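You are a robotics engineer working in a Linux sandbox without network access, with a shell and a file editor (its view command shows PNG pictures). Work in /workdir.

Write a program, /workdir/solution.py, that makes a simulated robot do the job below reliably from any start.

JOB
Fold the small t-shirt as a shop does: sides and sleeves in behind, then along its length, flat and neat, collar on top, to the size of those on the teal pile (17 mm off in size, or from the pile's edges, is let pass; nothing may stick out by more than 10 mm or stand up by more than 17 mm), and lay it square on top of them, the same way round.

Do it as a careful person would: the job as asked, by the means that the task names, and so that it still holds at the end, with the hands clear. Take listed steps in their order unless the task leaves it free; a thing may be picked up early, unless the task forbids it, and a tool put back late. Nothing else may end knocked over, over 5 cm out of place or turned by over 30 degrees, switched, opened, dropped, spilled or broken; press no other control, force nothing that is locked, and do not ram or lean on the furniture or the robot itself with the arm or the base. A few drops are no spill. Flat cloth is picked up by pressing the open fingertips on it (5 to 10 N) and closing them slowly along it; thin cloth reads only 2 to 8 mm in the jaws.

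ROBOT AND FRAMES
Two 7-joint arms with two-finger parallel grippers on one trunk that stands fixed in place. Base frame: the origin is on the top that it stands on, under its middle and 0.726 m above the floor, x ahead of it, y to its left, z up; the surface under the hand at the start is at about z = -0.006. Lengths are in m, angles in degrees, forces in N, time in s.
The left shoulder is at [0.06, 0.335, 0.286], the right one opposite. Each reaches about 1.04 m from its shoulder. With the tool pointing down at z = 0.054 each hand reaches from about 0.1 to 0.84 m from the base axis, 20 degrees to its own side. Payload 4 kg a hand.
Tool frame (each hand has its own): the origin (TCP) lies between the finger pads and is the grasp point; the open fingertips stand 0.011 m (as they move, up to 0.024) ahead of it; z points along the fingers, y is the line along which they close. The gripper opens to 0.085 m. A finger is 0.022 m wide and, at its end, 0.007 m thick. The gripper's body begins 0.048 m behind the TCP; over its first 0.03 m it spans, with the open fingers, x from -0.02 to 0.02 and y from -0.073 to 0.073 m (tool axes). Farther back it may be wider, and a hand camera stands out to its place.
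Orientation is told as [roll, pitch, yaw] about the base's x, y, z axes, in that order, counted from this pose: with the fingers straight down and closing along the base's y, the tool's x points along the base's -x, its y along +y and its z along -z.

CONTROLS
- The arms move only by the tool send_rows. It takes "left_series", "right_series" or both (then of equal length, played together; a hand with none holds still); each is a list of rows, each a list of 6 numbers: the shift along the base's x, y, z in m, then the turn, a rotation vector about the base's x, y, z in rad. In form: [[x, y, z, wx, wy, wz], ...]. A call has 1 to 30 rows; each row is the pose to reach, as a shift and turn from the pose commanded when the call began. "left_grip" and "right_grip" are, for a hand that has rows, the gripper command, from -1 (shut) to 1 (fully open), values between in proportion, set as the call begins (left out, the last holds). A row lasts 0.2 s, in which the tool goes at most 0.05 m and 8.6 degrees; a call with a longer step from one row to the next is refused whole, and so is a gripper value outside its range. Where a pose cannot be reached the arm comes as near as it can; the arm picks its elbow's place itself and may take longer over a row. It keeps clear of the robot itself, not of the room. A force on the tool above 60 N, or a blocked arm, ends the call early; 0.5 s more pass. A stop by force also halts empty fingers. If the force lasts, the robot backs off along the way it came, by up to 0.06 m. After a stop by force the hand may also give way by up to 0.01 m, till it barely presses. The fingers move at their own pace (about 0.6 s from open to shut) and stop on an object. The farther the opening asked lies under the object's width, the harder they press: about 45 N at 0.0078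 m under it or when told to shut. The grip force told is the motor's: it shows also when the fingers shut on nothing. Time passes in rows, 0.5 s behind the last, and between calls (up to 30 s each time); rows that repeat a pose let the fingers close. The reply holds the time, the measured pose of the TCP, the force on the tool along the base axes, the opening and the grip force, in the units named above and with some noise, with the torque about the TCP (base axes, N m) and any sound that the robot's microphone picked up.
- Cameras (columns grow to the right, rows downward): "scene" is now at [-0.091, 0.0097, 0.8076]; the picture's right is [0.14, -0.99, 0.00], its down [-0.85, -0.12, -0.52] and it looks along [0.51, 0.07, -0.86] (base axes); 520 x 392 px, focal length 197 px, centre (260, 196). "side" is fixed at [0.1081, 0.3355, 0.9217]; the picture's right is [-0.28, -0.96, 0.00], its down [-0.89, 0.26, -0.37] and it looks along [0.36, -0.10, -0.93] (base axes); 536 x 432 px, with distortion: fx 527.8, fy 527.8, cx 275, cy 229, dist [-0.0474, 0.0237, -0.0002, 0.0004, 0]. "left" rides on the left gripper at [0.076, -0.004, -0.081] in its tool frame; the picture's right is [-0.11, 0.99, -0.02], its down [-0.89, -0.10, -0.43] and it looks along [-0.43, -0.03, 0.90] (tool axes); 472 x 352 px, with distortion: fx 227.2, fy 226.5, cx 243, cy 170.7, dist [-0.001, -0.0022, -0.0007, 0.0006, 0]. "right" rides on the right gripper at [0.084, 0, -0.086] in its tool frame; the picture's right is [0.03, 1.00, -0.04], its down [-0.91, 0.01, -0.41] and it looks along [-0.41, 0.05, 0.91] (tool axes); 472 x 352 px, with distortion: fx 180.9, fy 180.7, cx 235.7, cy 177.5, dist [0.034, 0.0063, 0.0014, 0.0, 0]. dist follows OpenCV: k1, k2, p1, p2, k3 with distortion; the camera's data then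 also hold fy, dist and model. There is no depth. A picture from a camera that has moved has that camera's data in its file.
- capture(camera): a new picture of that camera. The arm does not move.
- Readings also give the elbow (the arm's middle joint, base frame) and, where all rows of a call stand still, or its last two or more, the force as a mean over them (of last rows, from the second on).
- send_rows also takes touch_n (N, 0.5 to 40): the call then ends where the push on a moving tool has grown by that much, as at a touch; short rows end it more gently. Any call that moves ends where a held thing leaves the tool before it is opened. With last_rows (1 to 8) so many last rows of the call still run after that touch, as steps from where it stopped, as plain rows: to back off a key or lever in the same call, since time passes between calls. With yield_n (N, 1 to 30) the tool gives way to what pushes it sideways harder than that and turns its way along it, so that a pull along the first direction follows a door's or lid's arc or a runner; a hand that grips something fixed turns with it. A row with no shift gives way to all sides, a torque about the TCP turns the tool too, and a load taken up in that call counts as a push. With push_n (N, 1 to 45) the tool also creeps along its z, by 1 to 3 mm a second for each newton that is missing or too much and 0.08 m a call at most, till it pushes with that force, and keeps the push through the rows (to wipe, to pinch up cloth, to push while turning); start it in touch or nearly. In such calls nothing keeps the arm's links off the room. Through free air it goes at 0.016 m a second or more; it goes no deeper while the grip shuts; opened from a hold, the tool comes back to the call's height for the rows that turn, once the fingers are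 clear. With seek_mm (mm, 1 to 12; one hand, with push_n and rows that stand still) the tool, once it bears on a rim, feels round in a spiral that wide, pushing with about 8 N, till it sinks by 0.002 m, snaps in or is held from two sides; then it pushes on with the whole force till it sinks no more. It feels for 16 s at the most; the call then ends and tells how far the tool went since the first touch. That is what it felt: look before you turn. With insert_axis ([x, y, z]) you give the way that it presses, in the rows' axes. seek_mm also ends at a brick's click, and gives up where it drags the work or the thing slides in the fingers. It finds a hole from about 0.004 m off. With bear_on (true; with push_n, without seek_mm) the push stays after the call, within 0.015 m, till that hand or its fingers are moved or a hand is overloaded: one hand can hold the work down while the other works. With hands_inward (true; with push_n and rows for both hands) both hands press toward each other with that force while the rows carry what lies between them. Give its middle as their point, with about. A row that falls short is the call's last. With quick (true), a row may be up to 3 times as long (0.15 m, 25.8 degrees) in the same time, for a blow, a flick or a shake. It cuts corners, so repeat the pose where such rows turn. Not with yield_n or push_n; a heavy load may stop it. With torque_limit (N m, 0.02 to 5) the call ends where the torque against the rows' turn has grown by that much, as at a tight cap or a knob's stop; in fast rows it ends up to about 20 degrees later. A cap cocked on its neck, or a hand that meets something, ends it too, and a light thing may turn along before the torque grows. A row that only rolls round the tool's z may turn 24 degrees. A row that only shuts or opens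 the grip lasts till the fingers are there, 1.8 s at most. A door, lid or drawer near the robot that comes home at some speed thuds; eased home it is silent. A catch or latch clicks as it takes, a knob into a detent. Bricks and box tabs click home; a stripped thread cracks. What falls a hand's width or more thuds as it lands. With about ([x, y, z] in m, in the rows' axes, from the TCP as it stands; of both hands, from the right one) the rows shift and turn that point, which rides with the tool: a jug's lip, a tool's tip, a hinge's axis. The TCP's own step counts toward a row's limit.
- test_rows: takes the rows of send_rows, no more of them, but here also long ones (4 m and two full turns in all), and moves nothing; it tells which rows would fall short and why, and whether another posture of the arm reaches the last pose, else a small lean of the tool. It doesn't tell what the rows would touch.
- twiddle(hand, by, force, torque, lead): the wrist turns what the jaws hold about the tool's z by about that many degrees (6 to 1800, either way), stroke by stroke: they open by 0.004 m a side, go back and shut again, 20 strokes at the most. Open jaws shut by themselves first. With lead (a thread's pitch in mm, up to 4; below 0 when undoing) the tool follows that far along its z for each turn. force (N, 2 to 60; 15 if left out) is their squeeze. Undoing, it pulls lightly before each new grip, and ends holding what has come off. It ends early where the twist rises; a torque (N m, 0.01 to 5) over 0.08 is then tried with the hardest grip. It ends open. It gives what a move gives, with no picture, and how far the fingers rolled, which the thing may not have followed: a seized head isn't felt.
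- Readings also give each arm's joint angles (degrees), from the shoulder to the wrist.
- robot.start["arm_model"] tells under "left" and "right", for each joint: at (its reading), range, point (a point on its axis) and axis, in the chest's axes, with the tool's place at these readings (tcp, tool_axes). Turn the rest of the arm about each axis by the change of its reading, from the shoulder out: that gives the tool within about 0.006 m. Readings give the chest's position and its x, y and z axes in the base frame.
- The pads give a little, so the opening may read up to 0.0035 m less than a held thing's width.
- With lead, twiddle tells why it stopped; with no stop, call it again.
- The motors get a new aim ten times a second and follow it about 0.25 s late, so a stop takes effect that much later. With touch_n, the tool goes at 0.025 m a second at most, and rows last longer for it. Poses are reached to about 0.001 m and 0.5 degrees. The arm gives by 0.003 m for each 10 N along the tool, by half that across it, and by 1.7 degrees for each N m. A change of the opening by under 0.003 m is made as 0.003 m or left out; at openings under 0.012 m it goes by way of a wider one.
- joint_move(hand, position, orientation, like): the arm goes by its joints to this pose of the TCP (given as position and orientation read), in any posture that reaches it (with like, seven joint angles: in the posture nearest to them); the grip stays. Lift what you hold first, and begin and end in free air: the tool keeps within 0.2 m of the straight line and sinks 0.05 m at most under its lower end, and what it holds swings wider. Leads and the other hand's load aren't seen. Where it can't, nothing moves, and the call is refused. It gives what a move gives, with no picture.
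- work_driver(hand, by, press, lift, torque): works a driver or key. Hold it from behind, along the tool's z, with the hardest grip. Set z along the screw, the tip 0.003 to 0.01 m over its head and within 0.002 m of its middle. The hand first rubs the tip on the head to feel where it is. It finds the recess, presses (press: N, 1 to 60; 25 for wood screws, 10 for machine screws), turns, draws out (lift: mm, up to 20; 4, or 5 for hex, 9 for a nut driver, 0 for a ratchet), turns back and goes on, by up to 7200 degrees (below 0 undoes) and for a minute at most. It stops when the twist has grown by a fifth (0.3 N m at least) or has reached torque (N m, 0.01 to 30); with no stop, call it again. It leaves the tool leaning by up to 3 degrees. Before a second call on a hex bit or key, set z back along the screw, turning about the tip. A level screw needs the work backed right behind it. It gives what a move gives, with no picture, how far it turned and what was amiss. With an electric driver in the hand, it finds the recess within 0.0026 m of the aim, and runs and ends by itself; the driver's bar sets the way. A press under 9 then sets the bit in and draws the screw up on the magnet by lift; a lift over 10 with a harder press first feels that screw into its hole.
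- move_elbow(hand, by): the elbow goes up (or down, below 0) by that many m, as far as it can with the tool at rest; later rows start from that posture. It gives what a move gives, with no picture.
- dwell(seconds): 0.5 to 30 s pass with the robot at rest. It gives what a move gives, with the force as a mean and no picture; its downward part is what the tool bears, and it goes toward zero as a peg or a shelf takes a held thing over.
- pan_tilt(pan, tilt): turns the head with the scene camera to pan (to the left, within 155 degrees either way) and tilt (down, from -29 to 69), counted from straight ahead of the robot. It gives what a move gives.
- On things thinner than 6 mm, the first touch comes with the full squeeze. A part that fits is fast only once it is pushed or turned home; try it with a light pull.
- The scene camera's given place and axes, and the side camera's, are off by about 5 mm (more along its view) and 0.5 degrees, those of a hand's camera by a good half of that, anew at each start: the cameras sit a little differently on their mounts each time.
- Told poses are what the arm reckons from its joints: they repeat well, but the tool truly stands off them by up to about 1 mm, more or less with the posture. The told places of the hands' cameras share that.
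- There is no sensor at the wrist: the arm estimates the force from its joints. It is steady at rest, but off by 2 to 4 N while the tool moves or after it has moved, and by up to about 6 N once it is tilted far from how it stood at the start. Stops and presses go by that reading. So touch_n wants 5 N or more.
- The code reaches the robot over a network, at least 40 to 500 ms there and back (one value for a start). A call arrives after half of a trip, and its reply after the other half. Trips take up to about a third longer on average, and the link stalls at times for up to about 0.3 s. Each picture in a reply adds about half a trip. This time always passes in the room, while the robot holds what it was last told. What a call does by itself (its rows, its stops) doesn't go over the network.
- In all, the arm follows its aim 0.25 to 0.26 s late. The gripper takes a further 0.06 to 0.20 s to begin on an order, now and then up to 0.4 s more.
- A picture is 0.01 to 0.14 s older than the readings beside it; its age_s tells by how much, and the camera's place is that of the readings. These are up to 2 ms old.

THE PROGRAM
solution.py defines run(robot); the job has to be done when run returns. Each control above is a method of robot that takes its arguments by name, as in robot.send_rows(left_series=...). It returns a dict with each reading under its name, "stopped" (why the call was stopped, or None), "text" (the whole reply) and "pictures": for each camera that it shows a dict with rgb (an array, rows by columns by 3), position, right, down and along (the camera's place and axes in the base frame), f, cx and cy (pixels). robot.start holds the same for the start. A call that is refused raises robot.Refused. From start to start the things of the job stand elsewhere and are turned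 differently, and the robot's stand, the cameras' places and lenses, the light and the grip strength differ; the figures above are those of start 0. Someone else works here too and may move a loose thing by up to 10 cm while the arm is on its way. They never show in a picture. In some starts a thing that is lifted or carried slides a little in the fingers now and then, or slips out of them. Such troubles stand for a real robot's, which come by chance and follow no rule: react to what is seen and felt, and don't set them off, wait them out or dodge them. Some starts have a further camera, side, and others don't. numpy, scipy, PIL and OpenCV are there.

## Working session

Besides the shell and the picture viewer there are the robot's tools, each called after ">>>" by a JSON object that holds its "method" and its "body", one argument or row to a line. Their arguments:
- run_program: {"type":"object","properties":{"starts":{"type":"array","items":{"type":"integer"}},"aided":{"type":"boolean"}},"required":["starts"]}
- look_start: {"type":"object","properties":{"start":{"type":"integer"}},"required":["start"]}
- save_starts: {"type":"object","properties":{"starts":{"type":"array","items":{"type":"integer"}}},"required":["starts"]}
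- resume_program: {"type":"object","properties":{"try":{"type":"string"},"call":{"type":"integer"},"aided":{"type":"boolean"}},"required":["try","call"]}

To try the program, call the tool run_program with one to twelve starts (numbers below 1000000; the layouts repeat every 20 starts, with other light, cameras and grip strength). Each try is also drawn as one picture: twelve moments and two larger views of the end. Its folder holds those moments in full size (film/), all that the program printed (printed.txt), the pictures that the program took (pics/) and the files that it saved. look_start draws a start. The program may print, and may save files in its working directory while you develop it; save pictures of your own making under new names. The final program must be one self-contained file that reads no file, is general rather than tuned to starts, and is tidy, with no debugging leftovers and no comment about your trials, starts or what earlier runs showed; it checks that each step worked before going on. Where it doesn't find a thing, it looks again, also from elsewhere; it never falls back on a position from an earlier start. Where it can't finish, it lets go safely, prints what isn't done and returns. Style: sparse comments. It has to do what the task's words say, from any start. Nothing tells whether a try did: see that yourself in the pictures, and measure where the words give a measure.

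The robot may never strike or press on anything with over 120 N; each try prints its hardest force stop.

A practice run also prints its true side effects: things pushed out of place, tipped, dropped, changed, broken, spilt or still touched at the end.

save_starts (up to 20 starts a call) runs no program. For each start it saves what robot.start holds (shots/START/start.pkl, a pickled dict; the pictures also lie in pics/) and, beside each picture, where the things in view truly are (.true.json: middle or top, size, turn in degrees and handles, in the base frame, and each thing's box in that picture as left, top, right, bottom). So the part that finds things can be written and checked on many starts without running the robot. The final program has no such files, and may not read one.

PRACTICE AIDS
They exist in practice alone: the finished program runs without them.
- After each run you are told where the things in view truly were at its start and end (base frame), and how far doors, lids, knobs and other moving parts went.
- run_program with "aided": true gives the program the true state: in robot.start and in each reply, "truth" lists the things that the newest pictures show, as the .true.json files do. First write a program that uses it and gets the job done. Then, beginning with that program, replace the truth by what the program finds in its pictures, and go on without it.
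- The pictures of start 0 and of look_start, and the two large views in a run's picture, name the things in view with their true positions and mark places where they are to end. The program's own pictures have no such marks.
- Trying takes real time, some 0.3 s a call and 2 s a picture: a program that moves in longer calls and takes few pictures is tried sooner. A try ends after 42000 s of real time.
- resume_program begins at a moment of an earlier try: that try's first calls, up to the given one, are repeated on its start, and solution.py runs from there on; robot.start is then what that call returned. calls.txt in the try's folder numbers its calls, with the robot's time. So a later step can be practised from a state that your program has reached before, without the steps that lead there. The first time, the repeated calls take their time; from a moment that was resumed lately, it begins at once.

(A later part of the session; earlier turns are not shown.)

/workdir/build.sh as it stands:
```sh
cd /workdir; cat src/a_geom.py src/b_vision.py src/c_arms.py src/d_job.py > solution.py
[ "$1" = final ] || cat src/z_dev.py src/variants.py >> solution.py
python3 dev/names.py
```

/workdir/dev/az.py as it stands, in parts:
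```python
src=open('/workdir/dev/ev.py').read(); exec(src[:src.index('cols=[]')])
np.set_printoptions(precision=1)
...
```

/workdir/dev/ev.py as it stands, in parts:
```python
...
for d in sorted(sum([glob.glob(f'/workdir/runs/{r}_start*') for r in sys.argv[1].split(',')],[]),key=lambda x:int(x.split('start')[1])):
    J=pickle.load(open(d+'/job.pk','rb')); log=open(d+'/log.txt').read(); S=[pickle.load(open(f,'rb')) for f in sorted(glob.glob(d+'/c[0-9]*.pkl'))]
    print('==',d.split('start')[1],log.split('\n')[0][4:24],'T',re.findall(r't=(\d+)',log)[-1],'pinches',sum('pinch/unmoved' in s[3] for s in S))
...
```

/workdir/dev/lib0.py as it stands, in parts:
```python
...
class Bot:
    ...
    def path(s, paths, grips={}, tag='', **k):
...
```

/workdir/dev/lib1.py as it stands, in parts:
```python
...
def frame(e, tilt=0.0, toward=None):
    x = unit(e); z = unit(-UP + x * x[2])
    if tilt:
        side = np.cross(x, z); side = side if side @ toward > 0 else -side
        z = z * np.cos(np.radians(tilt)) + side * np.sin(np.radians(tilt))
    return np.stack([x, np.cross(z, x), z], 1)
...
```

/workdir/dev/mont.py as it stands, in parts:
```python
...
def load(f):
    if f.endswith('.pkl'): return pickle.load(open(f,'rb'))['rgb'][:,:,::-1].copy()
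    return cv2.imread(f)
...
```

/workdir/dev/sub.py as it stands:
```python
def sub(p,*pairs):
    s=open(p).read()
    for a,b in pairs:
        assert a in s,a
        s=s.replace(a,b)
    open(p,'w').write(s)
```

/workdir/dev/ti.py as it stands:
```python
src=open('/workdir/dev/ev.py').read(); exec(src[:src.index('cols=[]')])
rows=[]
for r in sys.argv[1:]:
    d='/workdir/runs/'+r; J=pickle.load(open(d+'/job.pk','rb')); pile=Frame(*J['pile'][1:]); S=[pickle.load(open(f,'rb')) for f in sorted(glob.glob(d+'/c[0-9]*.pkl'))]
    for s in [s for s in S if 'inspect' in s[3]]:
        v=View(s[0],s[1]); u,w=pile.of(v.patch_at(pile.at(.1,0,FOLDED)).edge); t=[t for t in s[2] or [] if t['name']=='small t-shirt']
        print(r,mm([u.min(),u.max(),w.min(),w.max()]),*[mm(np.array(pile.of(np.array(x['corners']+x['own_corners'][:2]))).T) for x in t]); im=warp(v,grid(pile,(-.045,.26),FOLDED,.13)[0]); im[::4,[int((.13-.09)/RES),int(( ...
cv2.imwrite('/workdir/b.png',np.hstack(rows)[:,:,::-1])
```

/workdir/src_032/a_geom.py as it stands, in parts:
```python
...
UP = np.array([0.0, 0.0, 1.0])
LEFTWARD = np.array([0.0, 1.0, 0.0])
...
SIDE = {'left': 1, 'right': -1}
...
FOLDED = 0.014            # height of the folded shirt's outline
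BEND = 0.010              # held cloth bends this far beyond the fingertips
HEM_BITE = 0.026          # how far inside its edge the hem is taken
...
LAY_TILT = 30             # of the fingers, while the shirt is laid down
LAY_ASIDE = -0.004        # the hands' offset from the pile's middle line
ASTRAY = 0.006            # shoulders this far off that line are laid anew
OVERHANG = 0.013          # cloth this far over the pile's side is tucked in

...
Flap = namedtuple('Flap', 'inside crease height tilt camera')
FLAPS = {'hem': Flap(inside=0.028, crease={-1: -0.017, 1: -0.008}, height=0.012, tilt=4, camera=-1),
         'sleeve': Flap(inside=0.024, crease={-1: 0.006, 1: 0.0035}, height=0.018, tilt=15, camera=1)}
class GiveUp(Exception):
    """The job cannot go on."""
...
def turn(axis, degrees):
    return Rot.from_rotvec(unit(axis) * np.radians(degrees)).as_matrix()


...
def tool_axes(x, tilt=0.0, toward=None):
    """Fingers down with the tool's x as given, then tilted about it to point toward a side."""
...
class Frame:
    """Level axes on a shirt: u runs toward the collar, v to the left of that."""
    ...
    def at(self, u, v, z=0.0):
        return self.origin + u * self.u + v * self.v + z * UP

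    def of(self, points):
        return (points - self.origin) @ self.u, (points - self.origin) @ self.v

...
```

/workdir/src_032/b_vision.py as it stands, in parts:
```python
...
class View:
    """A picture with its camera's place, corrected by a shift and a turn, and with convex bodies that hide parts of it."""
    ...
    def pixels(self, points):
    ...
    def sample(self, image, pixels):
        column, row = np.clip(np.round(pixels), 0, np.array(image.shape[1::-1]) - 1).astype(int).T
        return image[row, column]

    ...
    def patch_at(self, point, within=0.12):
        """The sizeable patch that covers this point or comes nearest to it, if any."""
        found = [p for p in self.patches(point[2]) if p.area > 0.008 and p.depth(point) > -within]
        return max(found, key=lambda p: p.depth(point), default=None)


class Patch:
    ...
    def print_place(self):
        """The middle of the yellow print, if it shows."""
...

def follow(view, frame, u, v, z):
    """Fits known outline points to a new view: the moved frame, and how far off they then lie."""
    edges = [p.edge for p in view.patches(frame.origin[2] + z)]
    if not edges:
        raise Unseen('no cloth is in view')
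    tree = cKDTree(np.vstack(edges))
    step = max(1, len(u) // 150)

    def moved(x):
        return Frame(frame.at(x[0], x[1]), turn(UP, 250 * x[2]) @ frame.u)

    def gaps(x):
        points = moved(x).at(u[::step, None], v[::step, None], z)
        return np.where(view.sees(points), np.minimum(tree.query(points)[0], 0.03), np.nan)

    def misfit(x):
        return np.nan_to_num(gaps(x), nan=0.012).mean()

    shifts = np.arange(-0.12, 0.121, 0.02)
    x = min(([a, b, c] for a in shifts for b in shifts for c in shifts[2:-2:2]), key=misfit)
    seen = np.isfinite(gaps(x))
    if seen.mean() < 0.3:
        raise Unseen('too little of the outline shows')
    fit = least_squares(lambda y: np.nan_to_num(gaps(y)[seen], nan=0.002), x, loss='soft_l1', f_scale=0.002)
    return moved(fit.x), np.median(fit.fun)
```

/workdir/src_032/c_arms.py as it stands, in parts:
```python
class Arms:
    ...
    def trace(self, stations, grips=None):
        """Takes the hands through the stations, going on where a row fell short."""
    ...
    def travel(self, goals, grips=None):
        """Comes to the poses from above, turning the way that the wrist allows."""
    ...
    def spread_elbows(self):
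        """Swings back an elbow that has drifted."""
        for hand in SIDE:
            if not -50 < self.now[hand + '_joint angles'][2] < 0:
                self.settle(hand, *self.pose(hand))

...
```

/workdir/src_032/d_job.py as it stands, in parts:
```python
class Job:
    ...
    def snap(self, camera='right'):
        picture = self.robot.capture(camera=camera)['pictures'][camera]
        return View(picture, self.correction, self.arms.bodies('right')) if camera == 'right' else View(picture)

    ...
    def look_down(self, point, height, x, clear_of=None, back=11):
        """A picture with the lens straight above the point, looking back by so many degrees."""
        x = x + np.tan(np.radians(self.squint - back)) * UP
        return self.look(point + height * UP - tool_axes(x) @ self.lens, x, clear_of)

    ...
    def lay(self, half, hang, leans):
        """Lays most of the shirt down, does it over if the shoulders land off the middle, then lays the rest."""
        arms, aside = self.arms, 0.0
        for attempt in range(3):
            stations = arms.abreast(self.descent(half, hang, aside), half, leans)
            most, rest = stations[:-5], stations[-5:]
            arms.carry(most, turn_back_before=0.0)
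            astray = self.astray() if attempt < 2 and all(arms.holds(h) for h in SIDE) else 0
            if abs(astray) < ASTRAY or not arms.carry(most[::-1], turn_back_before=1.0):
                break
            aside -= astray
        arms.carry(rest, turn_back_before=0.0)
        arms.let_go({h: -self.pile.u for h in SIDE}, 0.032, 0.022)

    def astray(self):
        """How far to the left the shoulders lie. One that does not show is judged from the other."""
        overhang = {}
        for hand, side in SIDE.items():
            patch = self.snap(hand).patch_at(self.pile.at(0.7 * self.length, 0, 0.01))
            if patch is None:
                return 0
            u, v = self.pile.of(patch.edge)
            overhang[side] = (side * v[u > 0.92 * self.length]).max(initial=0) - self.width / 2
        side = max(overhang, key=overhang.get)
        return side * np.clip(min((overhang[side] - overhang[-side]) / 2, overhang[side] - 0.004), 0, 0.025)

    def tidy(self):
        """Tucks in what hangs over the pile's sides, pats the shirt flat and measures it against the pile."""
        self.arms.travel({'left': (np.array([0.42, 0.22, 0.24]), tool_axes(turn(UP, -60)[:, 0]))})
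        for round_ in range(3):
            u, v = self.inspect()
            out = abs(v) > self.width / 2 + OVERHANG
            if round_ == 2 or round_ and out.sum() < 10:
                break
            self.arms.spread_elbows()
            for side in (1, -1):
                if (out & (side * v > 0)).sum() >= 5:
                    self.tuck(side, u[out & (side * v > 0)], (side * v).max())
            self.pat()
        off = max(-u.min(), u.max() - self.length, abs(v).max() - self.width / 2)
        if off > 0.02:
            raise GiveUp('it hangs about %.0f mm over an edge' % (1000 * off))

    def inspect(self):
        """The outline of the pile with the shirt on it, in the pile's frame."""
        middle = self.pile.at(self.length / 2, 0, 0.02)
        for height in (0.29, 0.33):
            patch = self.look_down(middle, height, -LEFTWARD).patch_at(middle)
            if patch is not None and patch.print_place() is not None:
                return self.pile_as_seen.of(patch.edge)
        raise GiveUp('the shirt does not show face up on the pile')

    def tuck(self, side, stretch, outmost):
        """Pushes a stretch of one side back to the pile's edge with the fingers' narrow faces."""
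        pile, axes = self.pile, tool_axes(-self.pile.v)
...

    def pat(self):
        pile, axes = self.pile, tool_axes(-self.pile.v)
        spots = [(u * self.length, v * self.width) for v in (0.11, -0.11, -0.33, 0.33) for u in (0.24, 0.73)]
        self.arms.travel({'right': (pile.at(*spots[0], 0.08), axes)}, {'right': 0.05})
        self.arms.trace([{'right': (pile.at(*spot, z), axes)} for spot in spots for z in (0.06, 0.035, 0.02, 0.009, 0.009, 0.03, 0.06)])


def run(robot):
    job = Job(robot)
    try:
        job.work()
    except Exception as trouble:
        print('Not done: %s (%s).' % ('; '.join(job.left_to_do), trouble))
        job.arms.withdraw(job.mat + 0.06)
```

```bash
cd /workdir && echo 'VARIANTS = {}' > src/variants.py && python3 - <<'E'
import sys; sys.path.insert(0,'dev')
from sub import sub
sub('src/a_geom.py',
("LAY_ASIDE = -0.004 ","LAY_ASIDE = -0.002 "),
("""ASTRAY = 0.006            # shoulders this far off that line are laid anew
OVERHANG = 0.013 ""","""ASTRAY = 0.008            # shoulders this far off that line are laid anew
SKEW = 0.004              # and this far off, they are slid back to it
OVERHANG = 0.011 """),
("crease={-1: -0.017, 1: -0.008}","crease={-1: -0.018, 1: -0.008}"))
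sub('src/b_vision.py',
("def follow(view,",'''def collar_line(view, frame, length):
    """How far to the left of the frame's axis the collar's dark seams mirror each other."""
    u, v = (a.reshape(-1, 1) for a in np.meshgrid(np.arange(0.66 * length, 0.95 * length, 0.001), np.arange(0, 0.055, 0.001)))
    grey = view.rgb.sum(2)
    seams = np.minimum(grey - cv2.GaussianBlur(grey, (0, 0), 3), 0)

    def likeness(line):
        return np.corrcoef([view.sample(seams, view.pixels(frame.at(u, line + side * v, STACKED))) for side in (1, -1)])[0, 1]

    return max(np.arange(-0.035, 0.035, 0.001), key=likeness)


def follow(view,'''))
sub('src/a_geom.py',("BEND = 0.010 ","STACKED = 0.019           # and its height above the pile\nBEND = 0.010 "))
s=open('src/d_job.py').read()
a=s.index("    def astray(self):"); b=s.index("    def pat(self):")
s=s[:a]+'''    def astray(self):
        """How far to the left the shoulders lie. One that does not show is judged from the other."""
        overhang = {}
        for hand, side in SIDE.items():
            patch = self.snap(hand).patch_at(self.pile.at(0.7 * self.length, 0, STACKED))
            if patch is None:
                return 0
            u, v = self.pile.of(patch.edge)
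            overhang[side] = (side * v[u > 0.85 * self.length]).max(initial=0) - self.width / 2
        side = max(overhang, key=overhang.get)
        return side * np.clip(min((overhang[side] - overhang[-side]) / 2, overhang[side] - 0.002), 0, 0.025)

    def tidy(self):
        """Slides the collar to the middle, tucks in what hangs over, pats the shirt flat and measures it against the pile."""
        self.arms.travel({'left': (np.array([0.42, 0.22, 0.24]), tool_axes(turn(UP, -60)[:, 0]))})
        for round_ in range(6):
            u, v, skew = self.inspect()
            self.arms.spread_elbows()
            outmost = v[abs(v).argmax()]
            if abs(skew) > SKEW + 0.001 * round_:
                self.slide(np.clip(-1.7 * skew, -0.025, 0.025))
            elif abs(outmost) > self.width / 2 + OVERHANG + 0.0005 * round_:
                self.tuck(np.median(u[abs(v - outmost) < 0.008]), outmost)
            else:
                break
        self.pat()
        u, v, _ = self.inspect()
        off = max(-u.min(), u.max() - self.length, abs(v).max() - self.width / 2)
        if off > 0.02:
            raise GiveUp('it hangs about %.0f mm over an edge' % (1000 * off))

    def inspect(self):
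        """The outline of the pile with the shirt on it, in the pile's frame, and how far to the left the collar end lies."""
        pile, middle = self.pile_as_seen, self.pile.at(self.length / 2, 0, STACKED)
        for height in (0.29, 0.33):
            patch = self.look_down(middle, height, -LEFTWARD).patch_at(middle)
            if patch is not None and patch.print_place() is not None:
                u, v = pile.of(patch.edge)
                shoulders = v[u > 0.7 * u.max()]
                return u, v, (shoulders.min() + shoulders.max()) / 4 + collar_line(patch.view, pile, self.length) / 2
        raise GiveUp('the shirt does not show face up on the pile')

    def brush(self, places, opening):
        """Takes the right fingertips through places on the pile, with their narrow faces toward its sides."""
        axes = tool_axes(-self.pile.v)
        self.arms.travel({'right': (self.pile.at(*places[0]), axes)}, {'right': opening})
        self.arms.trace([{'right': (self.pile.at(*place), axes)} for place in places[1:]])

    def slide(self, by):
        """Draws the chest sideways under a light touch."""
        end = 0.3 * self.width * np.sign(by)
        stroke = [*((end - by, z) for z in (0.08, 0.05, 0.035, 0.025, 0.018, 0.012)), *np.linspace((end - by, 0.012), (end, 0.012), 6),
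                  *((end, z) for z in (0.012, 0.012, 0.02, 0.035, 0.07))]
        self.brush([(0.76 * self.length, v, z) for v, z in stroke], 0.035)

    def tuck(self, along, outmost):
        """Pushes what hangs over a side in under the top layer, just above the pile."""
        edge, outside = self.width / 2 + 0.011, abs(outmost) + 0.026
        stroke = [(outside, 0.06), (outside, 0.02), *np.linspace((outside, -0.008), (edge, 0.001), 4),
                  *((edge - depth, 0.001) for depth in (0.005, 0.01, 0.015, 0.018, 0.018)), (edge, 0.007), (outside, 0.02), (outside, 0.06)]
        self.brush([(along, np.sign(outmost) * v, z) for v, z in stroke], 0.018)

    def pat(self):
        spots = [(u * self.length, v * self.width) for v in (0.11, -0.11, -0.33, 0.33) for u in (0.24, 0.73)]
        self.brush([(*spots[0], 0.08)] + [(*spot, z) for spot in spots for z in (0.06, 0.035, 0.02, 0.009, 0.009, 0.03, 0.06)], 0.05)


'''+s[s.index("def run(robot):"):]
s=s.replace("aside -= astray","aside -= 0.85 * astray")
open('src/d_job.py','w').write(s)
E
cat > src/variants.py <<'E'
VARIANTS = {s: {'FROM': r + '_start%d' % s, 'DO': 'job.pile_as_seen = job.pile; job.tidy()'} for r, s in (('029', 85), ('032', 53), ('032', 54), ('032', 25))}
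E
sh build.sh
```

```text
undefined set() unused {'__getattr__', 'sys'}
```

>>> {"method": "resume_program", "body": {
  "try": "029_start85",
  "call": 92,
  "aided": true
}}

```text
start 85: the program ran to its end; ended at 254 s after 23 calls; force stops 0; side effects: none; picture: runs/038_start85/film.png
truly, at the start (base frame, m): small t-shirt middle [0.424, 0.062, 0.004], its own corners (two of the hem, then the upper outer ends) [[0.203, -0.119, 0.003], [0.183, 0.214, 0.004], [0.523, 0.321, 0.004], [0.554, -0.183, 0.004]], the middle of its top edge [0.626, 0.074, 0.003], 100% lying open; easter banner middle [0.461, 0.403, 0.07], turned -87.0 degrees; dark red mat middle [0.42, 0.036, -0.001], turned -94.0 degrees; banner block middle [0.46, 0.431, 0.009], turned -87.0 degrees; folded t-shirt middle [0.391, -0.432, 0.027]; folded t-shirt middle [0.397, -0.427, 0.007]; plaster lamb middle [0.292, 0.433, 0.037], turned 169.0 degrees
truly, at the end (base frame, m): small t-shirt middle [0.39, -0.447, 0.042], its own corners (two of the hem, then the upper outer ends) [[0.331, -0.352, 0.039], [0.43, -0.355, 0.042], [0.342, -0.397, 0.042], [0.455, -0.41, 0.046]], the middle of its top edge [0.406, -0.329, 0.039], 29% lying open; folded t-shirt middle [0.391, -0.435, 0.023]; folded t-shirt middle [0.397, -0.428, 0.006]; easter banner middle [0.461, 0.403, 0.07], turned -87.0 degrees; dark red mat middle [0.42, 0.036, -0.001], turned -94.0 degrees; banner block middle [0.46, 0.431, 0.009], turned -87.0 degrees; plaster lamb middle [0.292, 0.433, 0.037], turned 169.0 degrees; checked napkin middle [0.615, 0.5, 0.009], its own corners [[0.526, 0.623, -0.002], [0.517, 0.407, -0.002], [0.699, 0.366, -0.002], [0.704, 0.601, -0.002]], 48% lying open
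```

>>> {"method": "resume_program", "body": {
  "try": "032_start53",
  "call": 93,
  "aided": true
}}

```text
start 53: the program ran to its end; ended at 218 s after 18 calls; force stops 0; side effects: none; picture: runs/039_start53/film.png
truly, at the start (base frame, m): small t-shirt middle [0.452, 0.011, 0.006], its own corners (two of the hem, then the upper outer ends) [[0.225, -0.162, 0.005], [0.216, 0.171, 0.006], [0.56, 0.266, 0.006], [0.574, -0.238, 0.006]], the middle of its top edge [0.655, 0.016, 0.005], 100% lying open; easter banner middle [0.457, 0.389, 0.073], turned -97.0 degrees; banner block middle [0.46, 0.417, 0.012], turned -97.0 degrees; plaster lamb middle [0.342, 0.423, 0.04], turned 167.0 degrees; dark red mat middle [0.458, 0.012, 0.002], turned -92.0 degrees; folded t-shirt middle [0.315, -0.413, 0.029]; folded t-shirt middle [0.32, -0.42, 0.009]; checked napkin middle [0.654, 0.481, 0.011], its own corners [[0.568, 0.606, 0.0], [0.555, 0.39, 0.0], [0.736, 0.346, 0.0], [0.746, 0.581, 0.0]], 48% lying open; square basket middle [0.423, 0.588, 0.015], turned -94.0 degrees
truly, at the end (base frame, m): small t-shirt middle [0.307, -0.418, 0.048], its own corners (two of the hem, then the upper outer ends) [[0.419, -0.394, 0.043], [0.397, -0.488, 0.044], [0.363, -0.378, 0.044], [0.337, -0.486, 0.054]], the middle of its top edge [0.417, -0.441, 0.042], 27% lying open; folded t-shirt middle [0.315, -0.413, 0.027]; folded t-shirt middle [0.32, -0.42, 0.009]; easter banner middle [0.457, 0.389, 0.073], turned -97.0 degrees; banner block middle [0.46, 0.417, 0.012], turned -97.0 degrees; plaster lamb middle [0.342, 0.423, 0.04], turned 167.0 degrees; dark red mat middle [0.458, 0.012, 0.002], turned -92.0 degrees; checked napkin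 middle [0.654, 0.481, 0.011], its own corners [[0.568, 0.606, 0.0], [0.555, 0.39, 0.0], [0.736, 0.346, 0.0], [0.746, 0.581, 0.0]], 48% lying open; square basket middle [0.423, 0.588, 0.015], turned -94.0 degrees
```

>>> {"method": "resume_program", "body": {
  "try": "032_start25",
  "call": 91,
  "aided": true
}}

```text
start 25: the program ran to its end; ended at 255 s after 18 calls; force stops 0; side effects: none; picture: runs/040_start25/film.png
truly, at the start (base frame, m): small t-shirt middle [0.424, 0.062, 0.004], its own corners (two of the hem, then the upper outer ends) [[0.203, -0.119, 0.003], [0.183, 0.214, 0.004], [0.523, 0.32, 0.004], [0.554, -0.183, 0.004]], the middle of its top edge [0.626, 0.074, 0.003], 100% lying open; easter banner middle [0.461, 0.403, 0.07], turned -87.0 degrees; banner block middle [0.46, 0.431, 0.009], turned -87.0 degrees; dark red mat middle [0.42, 0.036, -0.001], turned -94.0 degrees; plaster lamb middle [0.292, 0.433, 0.037], turned 169.0 degrees; checked napkin middle [0.615, 0.5, 0.009], its own corners [[0.526, 0.622, -0.002], [0.517, 0.407, -0.002], [0.699, 0.365, -0.002], [0.704, 0.601, -0.002]], 48% lying open; folded t-shirt middle [0.391, -0.433, 0.027]; folded t-shirt middle [0.397, -0.427, 0.007]
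truly, at the end (base frame, m): small t-shirt middle [0.392, -0.438, 0.043], its own corners (two of the hem, then the upper outer ends) [[0.34, -0.339, 0.037], [0.445, -0.349, 0.04], [0.342, -0.385, 0.04], [0.457, -0.403, 0.048]], the middle of its top edge [0.403, -0.321, 0.039], 28% lying open; folded t-shirt middle [0.39, -0.434, 0.024]; folded t-shirt middle [0.397, -0.427, 0.006]; easter banner middle [0.461, 0.403, 0.07], turned -87.0 degrees; dark red mat middle [0.42, 0.036, -0.001], turned -94.0 degrees; banner block middle [0.46, 0.431, 0.009], turned -87.0 degrees; plaster lamb middle [0.292, 0.433, 0.037], turned 169.0 degrees; checked napkin middle [0.615, 0.5, 0.009], its own corners [[0.526, 0.622, -0.002], [0.517, 0.407, -0.002], [0.699, 0.365, -0.002], [0.704, 0.601, -0.002]], 48% lying open
```

```bash
cd /workdir && python3 dev/ti.py 038_start85 039_start53 040_start25; for r in 038 039 040; do grep -ho "tidy/[a-z]*/brush/trace" runs/${r}_*/log.txt | uniq | tr '\n' ' '; echo; done; python3 -c "
import cv2,numpy as np
a=cv2.imread('b.png'); w=186; n=a.shape[1]//w; k=(n+1)//2; a=np.hstack([a,np.zeros((a.shape[0],2*k*w-a.shape[1],3),np.uint8)]); cv2.imwrite('b.png',np.vstack([a[:,:k*w],a[:,k*w:]]))"
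```

```text
038_start85 [-10, 222, -95, 113] [[202, 90], [6, 77], [4, -81], [204, -91], [181, 69], [189, -27]]
038_start85 [-9, 225, -98, 111] [[206, 85], [8, 76], [3, -81], [205, -97], [183, 66], [193, -32]]
038_start85 [-8, 226, -99, 102] [[206, 83], [9, 77], [2, -81], [204, -99], [185, 65], [194, -31]]
038_start85 [-10, 226, -98, 102] [[206, 84], [5, 77], [-1, -81], [204, -98], [186, 66], [191, -33]]
039_start53 [-9, 223, -107, 91] [[6, 73], [5, -85], [197, -103], [212, 76], [206, 35], [201, -58]]
039_start53 [-8, 225, -102, 93] [[5, 73], [7, -83], [202, -96], [210, 83], [206, 39], [202, -56]]
039_start53 [-7, 224, -103, 93] [[3, 73], [4, -84], [201, -97], [208, 83], [206, 39], [203, -58]]
040_start25 [-5, 233, -104, 98] [[215, 81], [10, 76], [7, -81], [208, -99], [197, 54], [196, -50]]
040_start25 [-5, 234, -101, 100] [[216, 85], [10, 79], [10, -81], [211, -94], [199, 57], [196, -48]]
040_start25 [-4, 234, -100, 99] [[215, 86], [6, 79], [8, -79], [211, -95], [199, 57], [197, -48]]
tidy/slide/brush/trace tidy/tuck/brush/trace tidy/pat/brush/trace 
tidy/slide/brush/trace tidy/pat/brush/trace 
tidy/slide/brush/trace tidy/pat/brush/trace 
```

View /workdir/b.png

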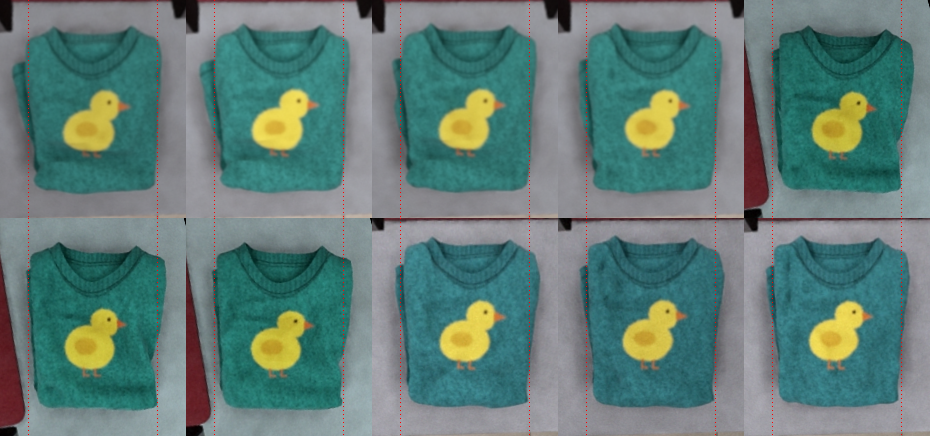

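```bash
cd /workdir && cat > dev/co.py <<'E'
src=open('/workdir/dev/ev.py').read(); exec(src[:src.index('cols=[]')])
np.set_printoptions(precision=1)
def line2(view, frame, length, near, far, half, rows, blur):
    u, v = np.meshgrid(np.arange(near * length, far * length, 0.001), np.arange(0, half, 0.001))
    grey = view.rgb.sum(2); seams = np.minimum(grey - cv2.GaussianBlur(grey, (0, 0), 3), 0)
    if blur: seams = cv2.GaussianBlur(seams, (0, 0), blur)
    def likeness(line):
        h = [view.sample(seams, view.pixels(frame.at(u[..., None], line + side * v[..., None], STACKED))) for side in (1, -1)]
        return np.corrcoef([(x - rows * x.mean(1, keepdims=True)).ravel() for x in h])[0, 1]
    return max(np.arange(-0.035, 0.035, 0.001), key=likeness)
D=[]
for d in sorted(glob.glob('/workdir/runs/0[234]*_start*')):
    try: J=pickle.load(open(d+'/job.pk','rb')); pile=Frame(*J['pile'][1:])
    except Exception: continue
    for f in sorted(glob.glob(d+'/c[0-9]*.pkl'))[-7:]:
        s=pickle.load(open(f,'rb'))
        if 'inspect' not in s[3] or not s[2]: continue
        t=[t for t in s[2] if t['name']=='small t-shirt'][0]; C=np.array(pile.of(np.array(t['corners']))).T
        V=View(s[0],s[1]); u,v=pile.of(V.patch_at(pile.at(.1,0,STACKED)).edge); m=u>.7*u.max(); n=pile.of(np.array(t['neck']))[1]
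        if abs(n)<.028: D.append((d[14:],J,pile,V,(n, C[C[:,0]>.1,1].mean(),(v[m].max()+v[m].min())/2)))
T=np.array([d[4] for d in D])*1e3; late=np.array([d[0]>='029' for d in D])
for a in ((.66,.95,.055,0,0),(.66,.95,.055,1,0),(.66,.95,.055,1,1.5),(.66,.95,.065,1,1.5),(.66,.95,.065,0,1.5),(.66,.95,.055,0,2)):
    c=np.array([line2(V,pile,J['length'],*a) for n,J,pile,V,t in D])*1e3; e=c-T[:,0]
    x=.7*c+.3*T[:,2]-T[:,1]
    print(a,'med',np.median(e).round(1),'sd',e.std().round(1),'bad',[(D[k][0],round(e[k])) for k in np.flatnonzero(abs(e-2)>5)][:6],'| mix',x.mean().round(1),x.std().round(1),x[late].mean().round(1),x[late].std().round(1))
E
python3 dev/co.py
```

```text
(0.66, 0.95, 0.055, 0, 0) med 2.2 sd 1.9 bad [('022_start30', -3)] | mix 3.3 3.9 2.3 1.9
(0.66, 0.95, 0.055, 1, 0) med 2.2 sd 1.8 bad [('022_start30', -3)] | mix 3.3 3.9 2.3 1.9
(0.66, 0.95, 0.055, 1, 1.5) med 2.2 sd 1.9 bad [('022_start30', -3)] | mix 3.3 3.9 2.3 1.9
(0.66, 0.95, 0.065, 1, 1.5) med 2.2 sd 1.9 bad [('022_start30', -3)] | mix 3.3 3.9 2.3 1.8
(0.66, 0.95, 0.065, 0, 1.5) med 2.2 sd 1.9 bad [('022_start30', -3)] | mix 3.3 3.9 2.3 1.9
(0.66, 0.95, 0.055, 0, 2) med 2.2 sd 1.9 bad [('022_start30', -3)] | mix 3.3 3.9 2.3 1.8
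```

```bash
cd /workdir && echo 'VARIANTS = {}' > src/variants.py && python3 - <<'E'
import sys; sys.path.insert(0,'dev')
from sub import sub
sub('src/d_job.py',
("return u, v, (shoulders.min() + shoulders.max()) / 4 + collar_line(patch.view, pile, self.length) / 2",
 "collar = collar_line(patch.view, pile, self.length) - COLLAR_ASIDE\n                return u, v, 0.7 * collar + 0.3 * (shoulders.min() + shoulders.max()) / 2"),
("self.slide(np.clip(-1.7 * skew, -0.025, 0.025))","self.slide(np.clip(-2 * skew, -0.028, 0.028))"),
("(0.005, 0.01, 0.015, 0.018, 0.018)","(0.005, 0.01, 0.015, 0.02, 0.02)"))
sub('src/a_geom.py',("OVERHANG = 0.011 ","COLLAR_ASIDE = 0.003      # the collar lies this far left of the shoulders' middle\nOVERHANG = 0.010 "))
E
sh build.sh; sh dev/all.sh 0 5 2>&1 | tail -5; ls runs | sed 's/.*_start//' | sort -n | uniq | tr '\n' ' '
```

```text
undefined set() unused {'__getattr__', 'sys'}
0 228 5 [-2, -1] [-7, -3] 24 []
5 238 5 [-1, 0] [0, -9] 24 []
0 1 2 3 4 5 6 7 8 9 10 11 12 13 14 15 16 17 18 19 20 21 22 23 24 25 26 27 28 29 30 31 32 33 34 35 36 37 38 39 41 42 43 44 45 46 47 48 49 50 52 53 54 55 56 57 58 59 60 61 62 63 64 65 66 75 76 79 81 84 85 96 
```

>>> {"method": "run_program", "body": {
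  "starts": [67,68,71,78,86,83,97,94],
  "aided": true
}}

```text
start 67: the program ran to its end; ended at 226 s after 106 calls; force stops 0; side effects: none; picture: runs/041_start67/film.png
truly, at the start (base frame, m): small t-shirt middle [0.444, 0.017, -0.002], its own corners (two of the hem, then the upper outer ends) [[0.245, -0.188, -0.003], [0.186, 0.14, -0.002], [0.512, 0.286, -0.002], [0.601, -0.211, -0.002]], the middle of its top edge [0.643, 0.053, -0.003], 100% lying open; easter banner middle [0.415, 0.363, 0.065], turned -93.0 degrees; dark red mat middle [0.46, -0.01, -0.006], turned -84.0 degrees; folded t-shirt middle [0.406, -0.475, 0.021]; banner block middle [0.416, 0.391, 0.004], turned -93.0 degrees; folded t-shirt middle [0.414, -0.478, 0.001]; plaster lamb middle [0.278, 0.363, 0.032], turned -177.0 degrees
truly, at the end (base frame, m): small t-shirt middle [0.398, -0.478, 0.039], its own corners (two of the hem, then the upper outer ends) [[0.474, -0.41, 0.036], [0.499, -0.463, 0.035], [0.4, -0.416, 0.035], [0.46, -0.511, 0.048]], the middle of its top edge [0.5, -0.425, 0.034], 26% lying open; folded t-shirt middle [0.404, -0.476, 0.018]; folded t-shirt middle [0.414, -0.478, 0.001]; easter banner middle [0.415, 0.363, 0.065], turned -93.0 degrees; banner block middle [0.416, 0.391, 0.004], turned -93.0 degrees; plaster lamb middle [0.278, 0.363, 0.032], turned -177.0 degrees; dark red mat middle [0.46, -0.01, -0.006], turned -84.0 degrees; checked napkin middle [0.574, 0.487, 0.003], its own corners [[0.467, 0.594, -0.008], [0.493, 0.38, -0.008], [0.678, 0.368, -0.008], [0.647, 0.601, -0.008]], 48% lying open; square basket middle [0.315, 0.55, 0.007], turned -76.0 degrees

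start 68: the program ran to its end; ended at 246 s after 104 calls; force stops 0; side effects: none; picture: runs/041_start68/film.png
truly, at the start (base frame, m): small t-shirt middle [0.432, 0.025, 0.003], its own corners (two of the hem, then the upper outer ends) [[0.215, -0.16, 0.003], [0.187, 0.171, 0.003], [0.525, 0.286, 0.004], [0.567, -0.217, 0.004]], the middle of its top edge [0.634, 0.042, 0.003], 100% lying open; easter banner middle [0.471, 0.405, 0.07], turned -75.0 degrees; banner block middle [0.464, 0.432, 0.009], turned -75.0 degrees; dark red mat middle [0.41, 0.043, -0.001], turned -92.0 degrees; checked napkin middle [0.634, 0.505, 0.008], its own corners [[0.545, 0.628, -0.003], [0.537, 0.412, -0.003], [0.718, 0.371, -0.003], [0.723, 0.606, -0.003]], 48% lying open; plaster lamb middle [0.313, 0.433, 0.037], turned 175.0 degrees; folded t-shirt middle [0.487, -0.421, 0.027]; folded t-shirt middle [0.491, -0.428, 0.007]
truly, at the end (base frame, m): small t-shirt middle [0.481, -0.418, 0.043], its own corners (two of the hem, then the upper outer ends) [[0.583, -0.423, 0.043], [0.568, -0.484, 0.04], [0.537, -0.381, 0.041], [0.511, -0.478, 0.046]], the middle of its top edge [0.587, -0.446, 0.039], 26% lying open; folded t-shirt middle [0.485, -0.421, 0.024]; folded t-shirt middle [0.491, -0.428, 0.006]; easter banner middle [0.471, 0.405, 0.07], turned -75.0 degrees; dark red mat middle [0.41, 0.043, -0.001], turned -92.0 degrees; banner block middle [0.464, 0.432, 0.009], turned -75.0 degrees; plaster lamb middle [0.313, 0.433, 0.037], turned 175.0 degrees; checked napkin middle [0.634, 0.505, 0.008], its own corners [[0.545, 0.628, -0.003], [0.537, 0.412, -0.003], [0.718, 0.371, -0.003], [0.723, 0.606, -0.003]], 48% lying open

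start 71: the program ran to its end; ended at 232 s after 106 calls; force stops 0; side effects: none; picture: runs/041_start71/film.png
truly, at the start (base frame, m): small t-shirt middle [0.466, 0.079, 0.0], its own corners (two of the hem, then the upper outer ends) [[0.226, -0.075, 0.0], [0.243, 0.257, 0.0], [0.593, 0.325, 0.001], [0.567, -0.179, 0.001]], the middle of its top edge [0.668, 0.068, 0.0], 100% lying open; easter banner middle [0.532, 0.454, 0.067], turned -49.0 degrees; banner block middle [0.514, 0.475, 0.006], turned -49.0 degrees; plaster lamb middle [0.372, 0.486, 0.034], turned 169.0 degrees; dark red mat middle [0.431, 0.1, -0.004], turned -97.0 degrees; folded t-shirt middle [0.429, -0.338, 0.024]; checked napkin middle [0.69, 0.553, 0.005], its own corners [[0.608, 0.68, -0.006], [0.588, 0.465, -0.006], [0.767, 0.415, -0.006], [0.785, 0.649, -0.006]], 48% lying open; folded t-shirt middle [0.435, -0.343, 0.004]; square basket middle [0.431, 0.679, 0.009], turned -80.0 degrees
truly, at the end (base frame, m): small t-shirt middle [0.424, -0.338, 0.041], its own corners (two of the hem, then the upper outer ends) [[0.523, -0.317, 0.04], [0.52, -0.357, 0.041], [0.464, -0.282, 0.036], [0.465, -0.401, 0.044]], the middle of its top edge [0.541, -0.334, 0.036], 26% lying open; folded t-shirt middle [0.428, -0.337, 0.02]; folded t-shirt middle [0.435, -0.343, 0.003]; dark red mat middle [0.431, 0.1, -0.004], turned -97.0 degrees; easter banner middle [0.532, 0.454, 0.067], turned -49.0 degrees; plaster lamb middle [0.372, 0.486, 0.034], turned 169.0 degrees; banner block middle [0.514, 0.475, 0.006], turned -49.0 degrees

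start 78: the program ran to its end; ended at 296 s after 128 calls; force stops 0; side effects: none; picture: runs/041_start78/film.png
truly, at the start (base frame, m): small t-shirt middle [0.421, -0.018, 0.005], its own corners (two of the hem, then the upper outer ends) [[0.187, -0.182, 0.005], [0.191, 0.151, 0.005], [0.539, 0.232, 0.006], [0.527, -0.27, 0.004]], the middle of its top edge [0.624, -0.021, 0.004], 100% lying open; easter banner middle [0.475, 0.368, 0.072], turned -96.0 degrees; banner block middle [0.477, 0.395, 0.011], turned -96.0 degrees; plaster lamb middle [0.325, 0.412, 0.039], turned 178.0 degrees; checked napkin middle [0.64, 0.453, 0.01], its own corners [[0.559, 0.581, 0.0], [0.537, 0.366, 0.0], [0.715, 0.314, 0.0], [0.736, 0.548, 0.0]], 48% lying open; dark red mat middle [0.361, 0.016, 0.001], turned -97.0 degrees; square basket middle [0.389, 0.578, 0.014], turned -91.0 degrees; folded t-shirt middle [0.284, -0.466, 0.029]; folded t-shirt middle [0.291, -0.471, 0.009]
truly, at the end (base frame, m): small t-shirt middle [0.278, -0.468, 0.045], its own corners (two of the hem, then the upper outer ends) [[0.384, -0.417, 0.043], [0.388, -0.521, 0.042], [0.316, -0.415, 0.043], [0.325, -0.514, 0.046]], the middle of its top edge [0.387, -0.451, 0.042], 27% lying open; folded t-shirt middle [0.284, -0.472, 0.025]; folded t-shirt middle [0.29, -0.471, 0.008]; easter banner middle [0.475, 0.368, 0.072], turned -96.0 degrees; banner block middle [0.477, 0.395, 0.011], turned -96.0 degrees; plaster lamb middle [0.325, 0.412, 0.039], turned 178.0 degrees; dark red mat middle [0.361, 0.016, 0.001], turned -97.0 degrees; checked napkin middle [0.64, 0.453, 0.01], its own corners [[0.559, 0.581, 0.0], [0.537, 0.366, 0.0], [0.715, 0.314, 0.0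], [0.736, 0.548, 0.0]], 48% lying open; square basket middle [0.389, 0.578, 0.014], turned -91.0 degrees

start 86: the program ran to its end; ended at 246 s after 104 calls; force stops 0; side effects: none; picture: runs/041_start86/film.png
truly, at the start (base frame, m): small t-shirt middle [0.434, -0.099, -0.001], its own corners (two of the hem, then the upper outer ends) [[0.208, -0.273, -0.002], [0.196, 0.059, -0.001], [0.539, 0.157, -0.001], [0.557, -0.347, -0.001]], the middle of its top edge [0.636, -0.092, -0.002], 100% lying open; easter banner middle [0.476, 0.307, 0.066], turned -91.0 degrees; dark red mat middle [0.412, -0.078, -0.005], turned -93.0 degrees; folded t-shirt middle [0.315, -0.518, 0.022]; banner block middle [0.477, 0.335, 0.005], turned -91.0 degrees; plaster lamb middle [0.309, 0.318, 0.033], turned -167.0 degrees; folded t-shirt middle [0.321, -0.524, 0.002]; checked napkin middle [0.629, 0.393, 0.004], its own corners [[0.542, 0.517, -0.007], [0.531, 0.301, -0.007], [0.712, 0.258, -0.007], [0.72, 0.493, -0.007]], 48% lying open
truly, at the end (base frame, m): small t-shirt middle [0.306, -0.515, 0.039], its own corners (two of the hem, then the upper outer ends) [[0.412, -0.49, 0.037], [0.401, -0.55, 0.041], [0.343, -0.457, 0.037], [0.35, -0.574, 0.045]], the middle of its top edge [0.416, -0.518, 0.035], 26% lying open; folded t-shirt middle [0.311, -0.517, 0.019]; easter banner middle [0.476, 0.307, 0.066], turned -91.0 degrees; folded t-shirt middle [0.32, -0.524, 0.002]; banner block middle [0.477, 0.335, 0.005], turned -91.0 degrees; plaster lamb middle [0.309, 0.318, 0.033], turned -167.0 degrees; checked napkin middle [0.629, 0.393, 0.004], its own corners [[0.542, 0.517, -0.007], [0.531, 0.301, -0.007], [0.712, 0.258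, -0.007], [0.72, 0.493, -0.007]], 48% lying open; square basket middle [0.387, 0.508, 0.008], turned -80.0 degrees; dark red mat middle [0.412, -0.078, -0.005], turned -93.0 degrees

start 83: the program ran to its end; ended at 225 s after 109 calls; force stops 0; side effects: none; picture: runs/041_start83/film.png
truly, at the start (base frame, m): small t-shirt middle [0.478, -0.011, -0.002], its own corners (two of the hem, then the upper outer ends) [[0.267, -0.204, -0.003], [0.228, 0.126, -0.002], [0.561, 0.253, -0.001], [0.621, -0.248, -0.001]], the middle of its top edge [0.678, 0.013, -0.007], 100% lying open; folded t-shirt middle [0.478, -0.464, 0.021]; folded t-shirt middle [0.486, -0.466, 0.001]; easter banner middle [0.479, 0.365, 0.065], turned -94.0 degrees; dark red mat middle [0.394, 0.004, -0.006], turned -87.0 degrees; plaster lamb middle [0.316, 0.375, 0.032], turned -180.0 degrees; banner block middle [0.481, 0.392, 0.004], turned -94.0 degrees
truly, at the end (base frame, m): small t-shirt middle [0.473, -0.469, 0.039], its own corners (two of the hem, then the upper outer ends) [[0.543, -0.385, 0.035], [0.579, -0.441, 0.036], [0.481, -0.401, 0.038], [0.538, -0.495, 0.045]], the middle of its top edge [0.567, -0.41, 0.034], 27% lying open; folded t-shirt middle [0.475, -0.464, 0.018]; folded t-shirt middle [0.486, -0.466, 0.001]; easter banner middle [0.479, 0.365, 0.065], turned -94.0 degrees; plaster lamb middle [0.316, 0.375, 0.032], turned -180.0 degrees; banner block middle [0.481, 0.392, 0.004], turned -94.0 degrees; dark red mat middle [0.394, 0.004, -0.006], turned -87.0 degrees; checked napkin middle [0.626, 0.483, 0.003], its own corners [[0.526, 0.597, -0.008], [0.537, 0.382, -0.008], [0.721, 0.357, -0.008], [0.706, 0.592, -0.008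]], 48% lying open; square basket middle [0.376, 0.578, 0.007], turned -91.0 degrees

start 97: the program ran to its end; ended at 251 s after 109 calls; force stops 0; side effects: none; picture: runs/041_start97/film.png
truly, at the start (base frame, m): small t-shirt middle [0.411, -0.019, 0.004], its own corners (two of the hem, then the upper outer ends) [[0.166, -0.165, 0.003], [0.194, 0.167, 0.004], [0.547, 0.223, 0.005], [0.504, -0.28, 0.005]], the middle of its top edge [0.613, -0.036, 0.003], 100% lying open; easter banner middle [0.447, 0.35, 0.071], turned -97.0 degrees; dark red mat middle [0.378, -0.007, 0.0], turned -97.0 degrees; banner block middle [0.45, 0.377, 0.01], turned -97.0 degrees; plaster lamb middle [0.33, 0.39, 0.038], turned -176.0 degrees; folded t-shirt middle [0.386, -0.479, 0.027]
truly, at the end (base frame, m): small t-shirt middle [0.381, -0.473, 0.044], its own corners (two of the hem, then the upper outer ends) [[0.474, -0.543, 0.042], [0.404, -0.582, 0.041], [0.448, -0.478, 0.042], [0.354, -0.54, 0.049]], the middle of its top edge [0.44, -0.567, 0.04], 26% lying open; folded t-shirt middle [0.385, -0.478, 0.024]; folded t-shirt middle [0.384, -0.487, 0.006]; easter banner middle [0.447, 0.35, 0.071], turned -97.0 degrees; banner block middle [0.45, 0.377, 0.01], turned -97.0 degrees; plaster lamb middle [0.33, 0.39, 0.038], turned -176.0 degrees; dark red mat middle [0.378, -0.007, 0.0], turned -97.0 degrees; checked napkin middle [0.645, 0.441, 0.009], its own corners [[0.565, 0.57, -0.002], [0.542, 0.355, -0.002], [0.72, 0.301, -0.002], [0.742, 0.536, -0.002]], 48% lying open; square basket middle [0.404, 0.565, 0.013], turned -95.0 degrees

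start 94: the program ran to its end; ended at 248 s after 109 calls; force stops 0; side effects: none; picture: runs/041_start94/film.png
truly, at the start (base frame, m): small t-shirt middle [0.408, 0.099, 0.001], its own corners (two of the hem, then the upper outer ends) [[0.217, -0.114, 0.0], [0.146, 0.212, 0.001], [0.466, 0.37, 0.001], [0.574, -0.124, 0.001]], the middle of its top edge [0.606, 0.142, 0.0], 100% lying open; easter banner middle [0.346, 0.508, 0.067], turned -107.0 degrees; banner block middle [0.353, 0.534, 0.006], turned -106.0 degrees; dark red mat middle [0.407, 0.132, -0.004], turned -85.0 degrees; plaster lamb middle [0.227, 0.499, 0.034], turned -146.0 degrees; checked napkin middle [0.538, 0.62, 0.006], its own corners [[0.435, 0.731, -0.005], [0.454, 0.516, -0.005], [0.639, 0.498, -0.005], [0.614, 0.732, -0.005]], 48% lying open; folded t-shirt middle [0.515, -0.292, 0.024]; folded t-shirt middle [0.522, -0.296, 0.004]; square basket middle [0.263, 0.705, 0.009], turned -75.0 degrees
truly, at the end (base frame, m): small t-shirt middle [0.51, -0.29, 0.041], its own corners (two of the hem, then the upper outer ends) [[0.612, -0.248, 0.037], [0.617, -0.303, 0.039], [0.527, -0.222, 0.037], [0.56, -0.33, 0.047]], the middle of its top edge [0.619, -0.263, 0.037], 26% lying open; folded t-shirt middle [0.514, -0.291, 0.021]; folded t-shirt middle [0.522, -0.296, 0.003]; dark red mat middle [0.407, 0.132, -0.004], turned -85.0 degrees; easter banner middle [0.346, 0.508, 0.067], turned -107.0 degrees; banner block middle [0.353, 0.534, 0.006], turned -106.0 degrees; plaster lamb middle [0.227, 0.499, 0.034], turned -146.0 degrees
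```

```bash
cd /workdir && python3 dev/as.py 041; python3 dev/ev.py 041; for r in runs/041_*; do echo -n "$r "; grep -ho "tidy/[a-z]*/brush/tra[cv]" $r/log.txt | uniq | grep trac | cut -d/ -f2 | tr '\n' ' '; echo; done
```

```text
041_start67 2@201 -1@209 neck[235, -4] | I[6, -1][213, 2] I[8, -3][216, 3]
041_start68 8@205 -9@218 neck[234, 1] | I[9, 1][208, 4] I[8, 0][211, 3]
041_start71 1@203 5@207 neck[237, -8] | I[-1, 10][216, -7] I[7, 1][221, 5] I[7, 1][220, 5]
041_start78 21@204 -11@220 neck[229, 8] | 12@210 3@217 neck[234, -3] | I[13, 11][206, 1] I[-4, 28][207, -17] I[13, 21][211, 7] I[18, 6][211, 13] I[13, 10][212, 4] I[14, 9][212, 7] I[15, 8][211, 9]
041_start83 13@229 3@223 neck[238, -6] | I[9, 8][209, 0] I[10, 6][210, 1] I[9, 4][213, 2]
041_start86 9@202 -10@218 neck[236, -1] | I[11, -1][209, 5] I[11, -4][208, 6]
041_start94 11@217 -9@225 neck[238, 0] | I[3, 6][212, -9] I[9, -3][217, 3] I[14, -5][218, 8] I[11, -5][217, 8]
041_start97 5@221 -1@216 neck[235, 0] | I[4, 8][208, -1] I[3, 7][209, 0]
== 67 {} T 225 pinches 5
   pile [179, 218, 28] bundle [168, 214] tops [29, 35] over f/c/l/r [4, 8, 2, -2] duck [89, 5] H50/98 [28, 36]
   true c [101, 2] corners [[6, 80], [6, -79], [207, 94], [204, -85]] neck [216, 3] hem [[200, 28], [198, -30]] top/mean [34, 15] pile c [[107, 1]]
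== 68 {} T 245 pinches 5
   pile [178, 218, 28] bundle [173, 216] tops [27, 30] over f/c/l/r [1, 6, 4, 0] duck [88, 9] H50/98 [26, 33]
   true c [102, 2] corners [[11, 87], [4, -73], [206, 93], [201, -85]] neck [211, 3] hem [[202, 24], [203, -39]] top/mean [31, 14] pile c [[106, 1]]
== 71 {} T 231 pinches 5
   pile [179, 218, 29] bundle [173, 224] tops [23, 36] over f/c/l/r [1, 13, 2, 3] duck [94, 5] H50/98 [29, 34]
   true c [103, 0] corners [[7, 77], [6, -80], [210, 94], [210, -86]] neck [220, 5] hem [[202, 22], [199, -18]] top/mean [33, 14] pile c [[107, 1]]
== 78 {} T 295 pinches 5
   pile [179, 217, 30] bundle [175, 227] tops [24, 30] over f/c/l/r [4, 9, 10, 9] duck [85, 7] H50/98 [24, 32]
   true c [101, -1] corners [[6, 81], [5, -82], [195, 98], [190, -102]] neck [211, 9] hem [[210, 43], [208, -61]] top/mean [32, 12] pile c [[107, -5]]
== 83 {} T 224 pinches 5
   pile [179, 219, 28] bundle [175, 213] tops [23, 40] over f/c/l/r [4, 9, 3, 7] duck [87, 4] H50/98 [28, 35]
   true c [102, -1] corners [[7, 82], [4, -78], [204, 93], [206, -89]] neck [213, 2] hem [[205, 36], [207, -31]] top/mean [32, 16] pile c [[106, 2]]
== 86 {} T 245 pinches 5
   pile [179, 218, 28] bundle [171, 227] tops [23, 33] over f/c/l/r [5, 6, 6, -2] duck [81, 6] H50/98 [26, 33]
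   true c [98, 3] corners [[5, 83], [1, -78], [198, 96], [198, -83]] neck [208, 6] hem [[203, 34], [195, -27]] top/mean [33, 14] pile c [[103, 1]]
== 94 {} T 247 pinches 5
   pile [179, 218, 28] bundle [173, 220] tops [21, 36] over f/c/l/r [1, 11, 6, -5] duck [91, 9] H50/98 [29, 37]
   true c [105, 3] corners [[10, 84], [10, -78], [207, 98], [207, -81]] neck [217, 8] hem [[213, 24], [207, -31]] top/mean [33, 14] pile c [[108, 2]]
== 97 {} T 249 pinches 5
   pile [179, 218, 28] bundle [170, 212] tops [23, 31] over f/c/l/r [4, 8, 0, 6] duck [82, -2] H50/98 [24, 30]
   true c [98, -2] corners [[2, 70], [-1, -77], [196, 94], [200, -89]] neck [209, 0] hem [[206, 42], [203, -38]] top/mean [31, 14] pile c [[104, -1]]
runs/041_start67 pat 
runs/041_start68 pat 
runs/041_start71 slide pat 
runs/041_start78 tuck slide tuck slide tuck pat 
runs/041_start83 tuck pat 
runs/041_start86 pat 
runs/041_start94 slide slide pat 
runs/041_start97 pat 
```

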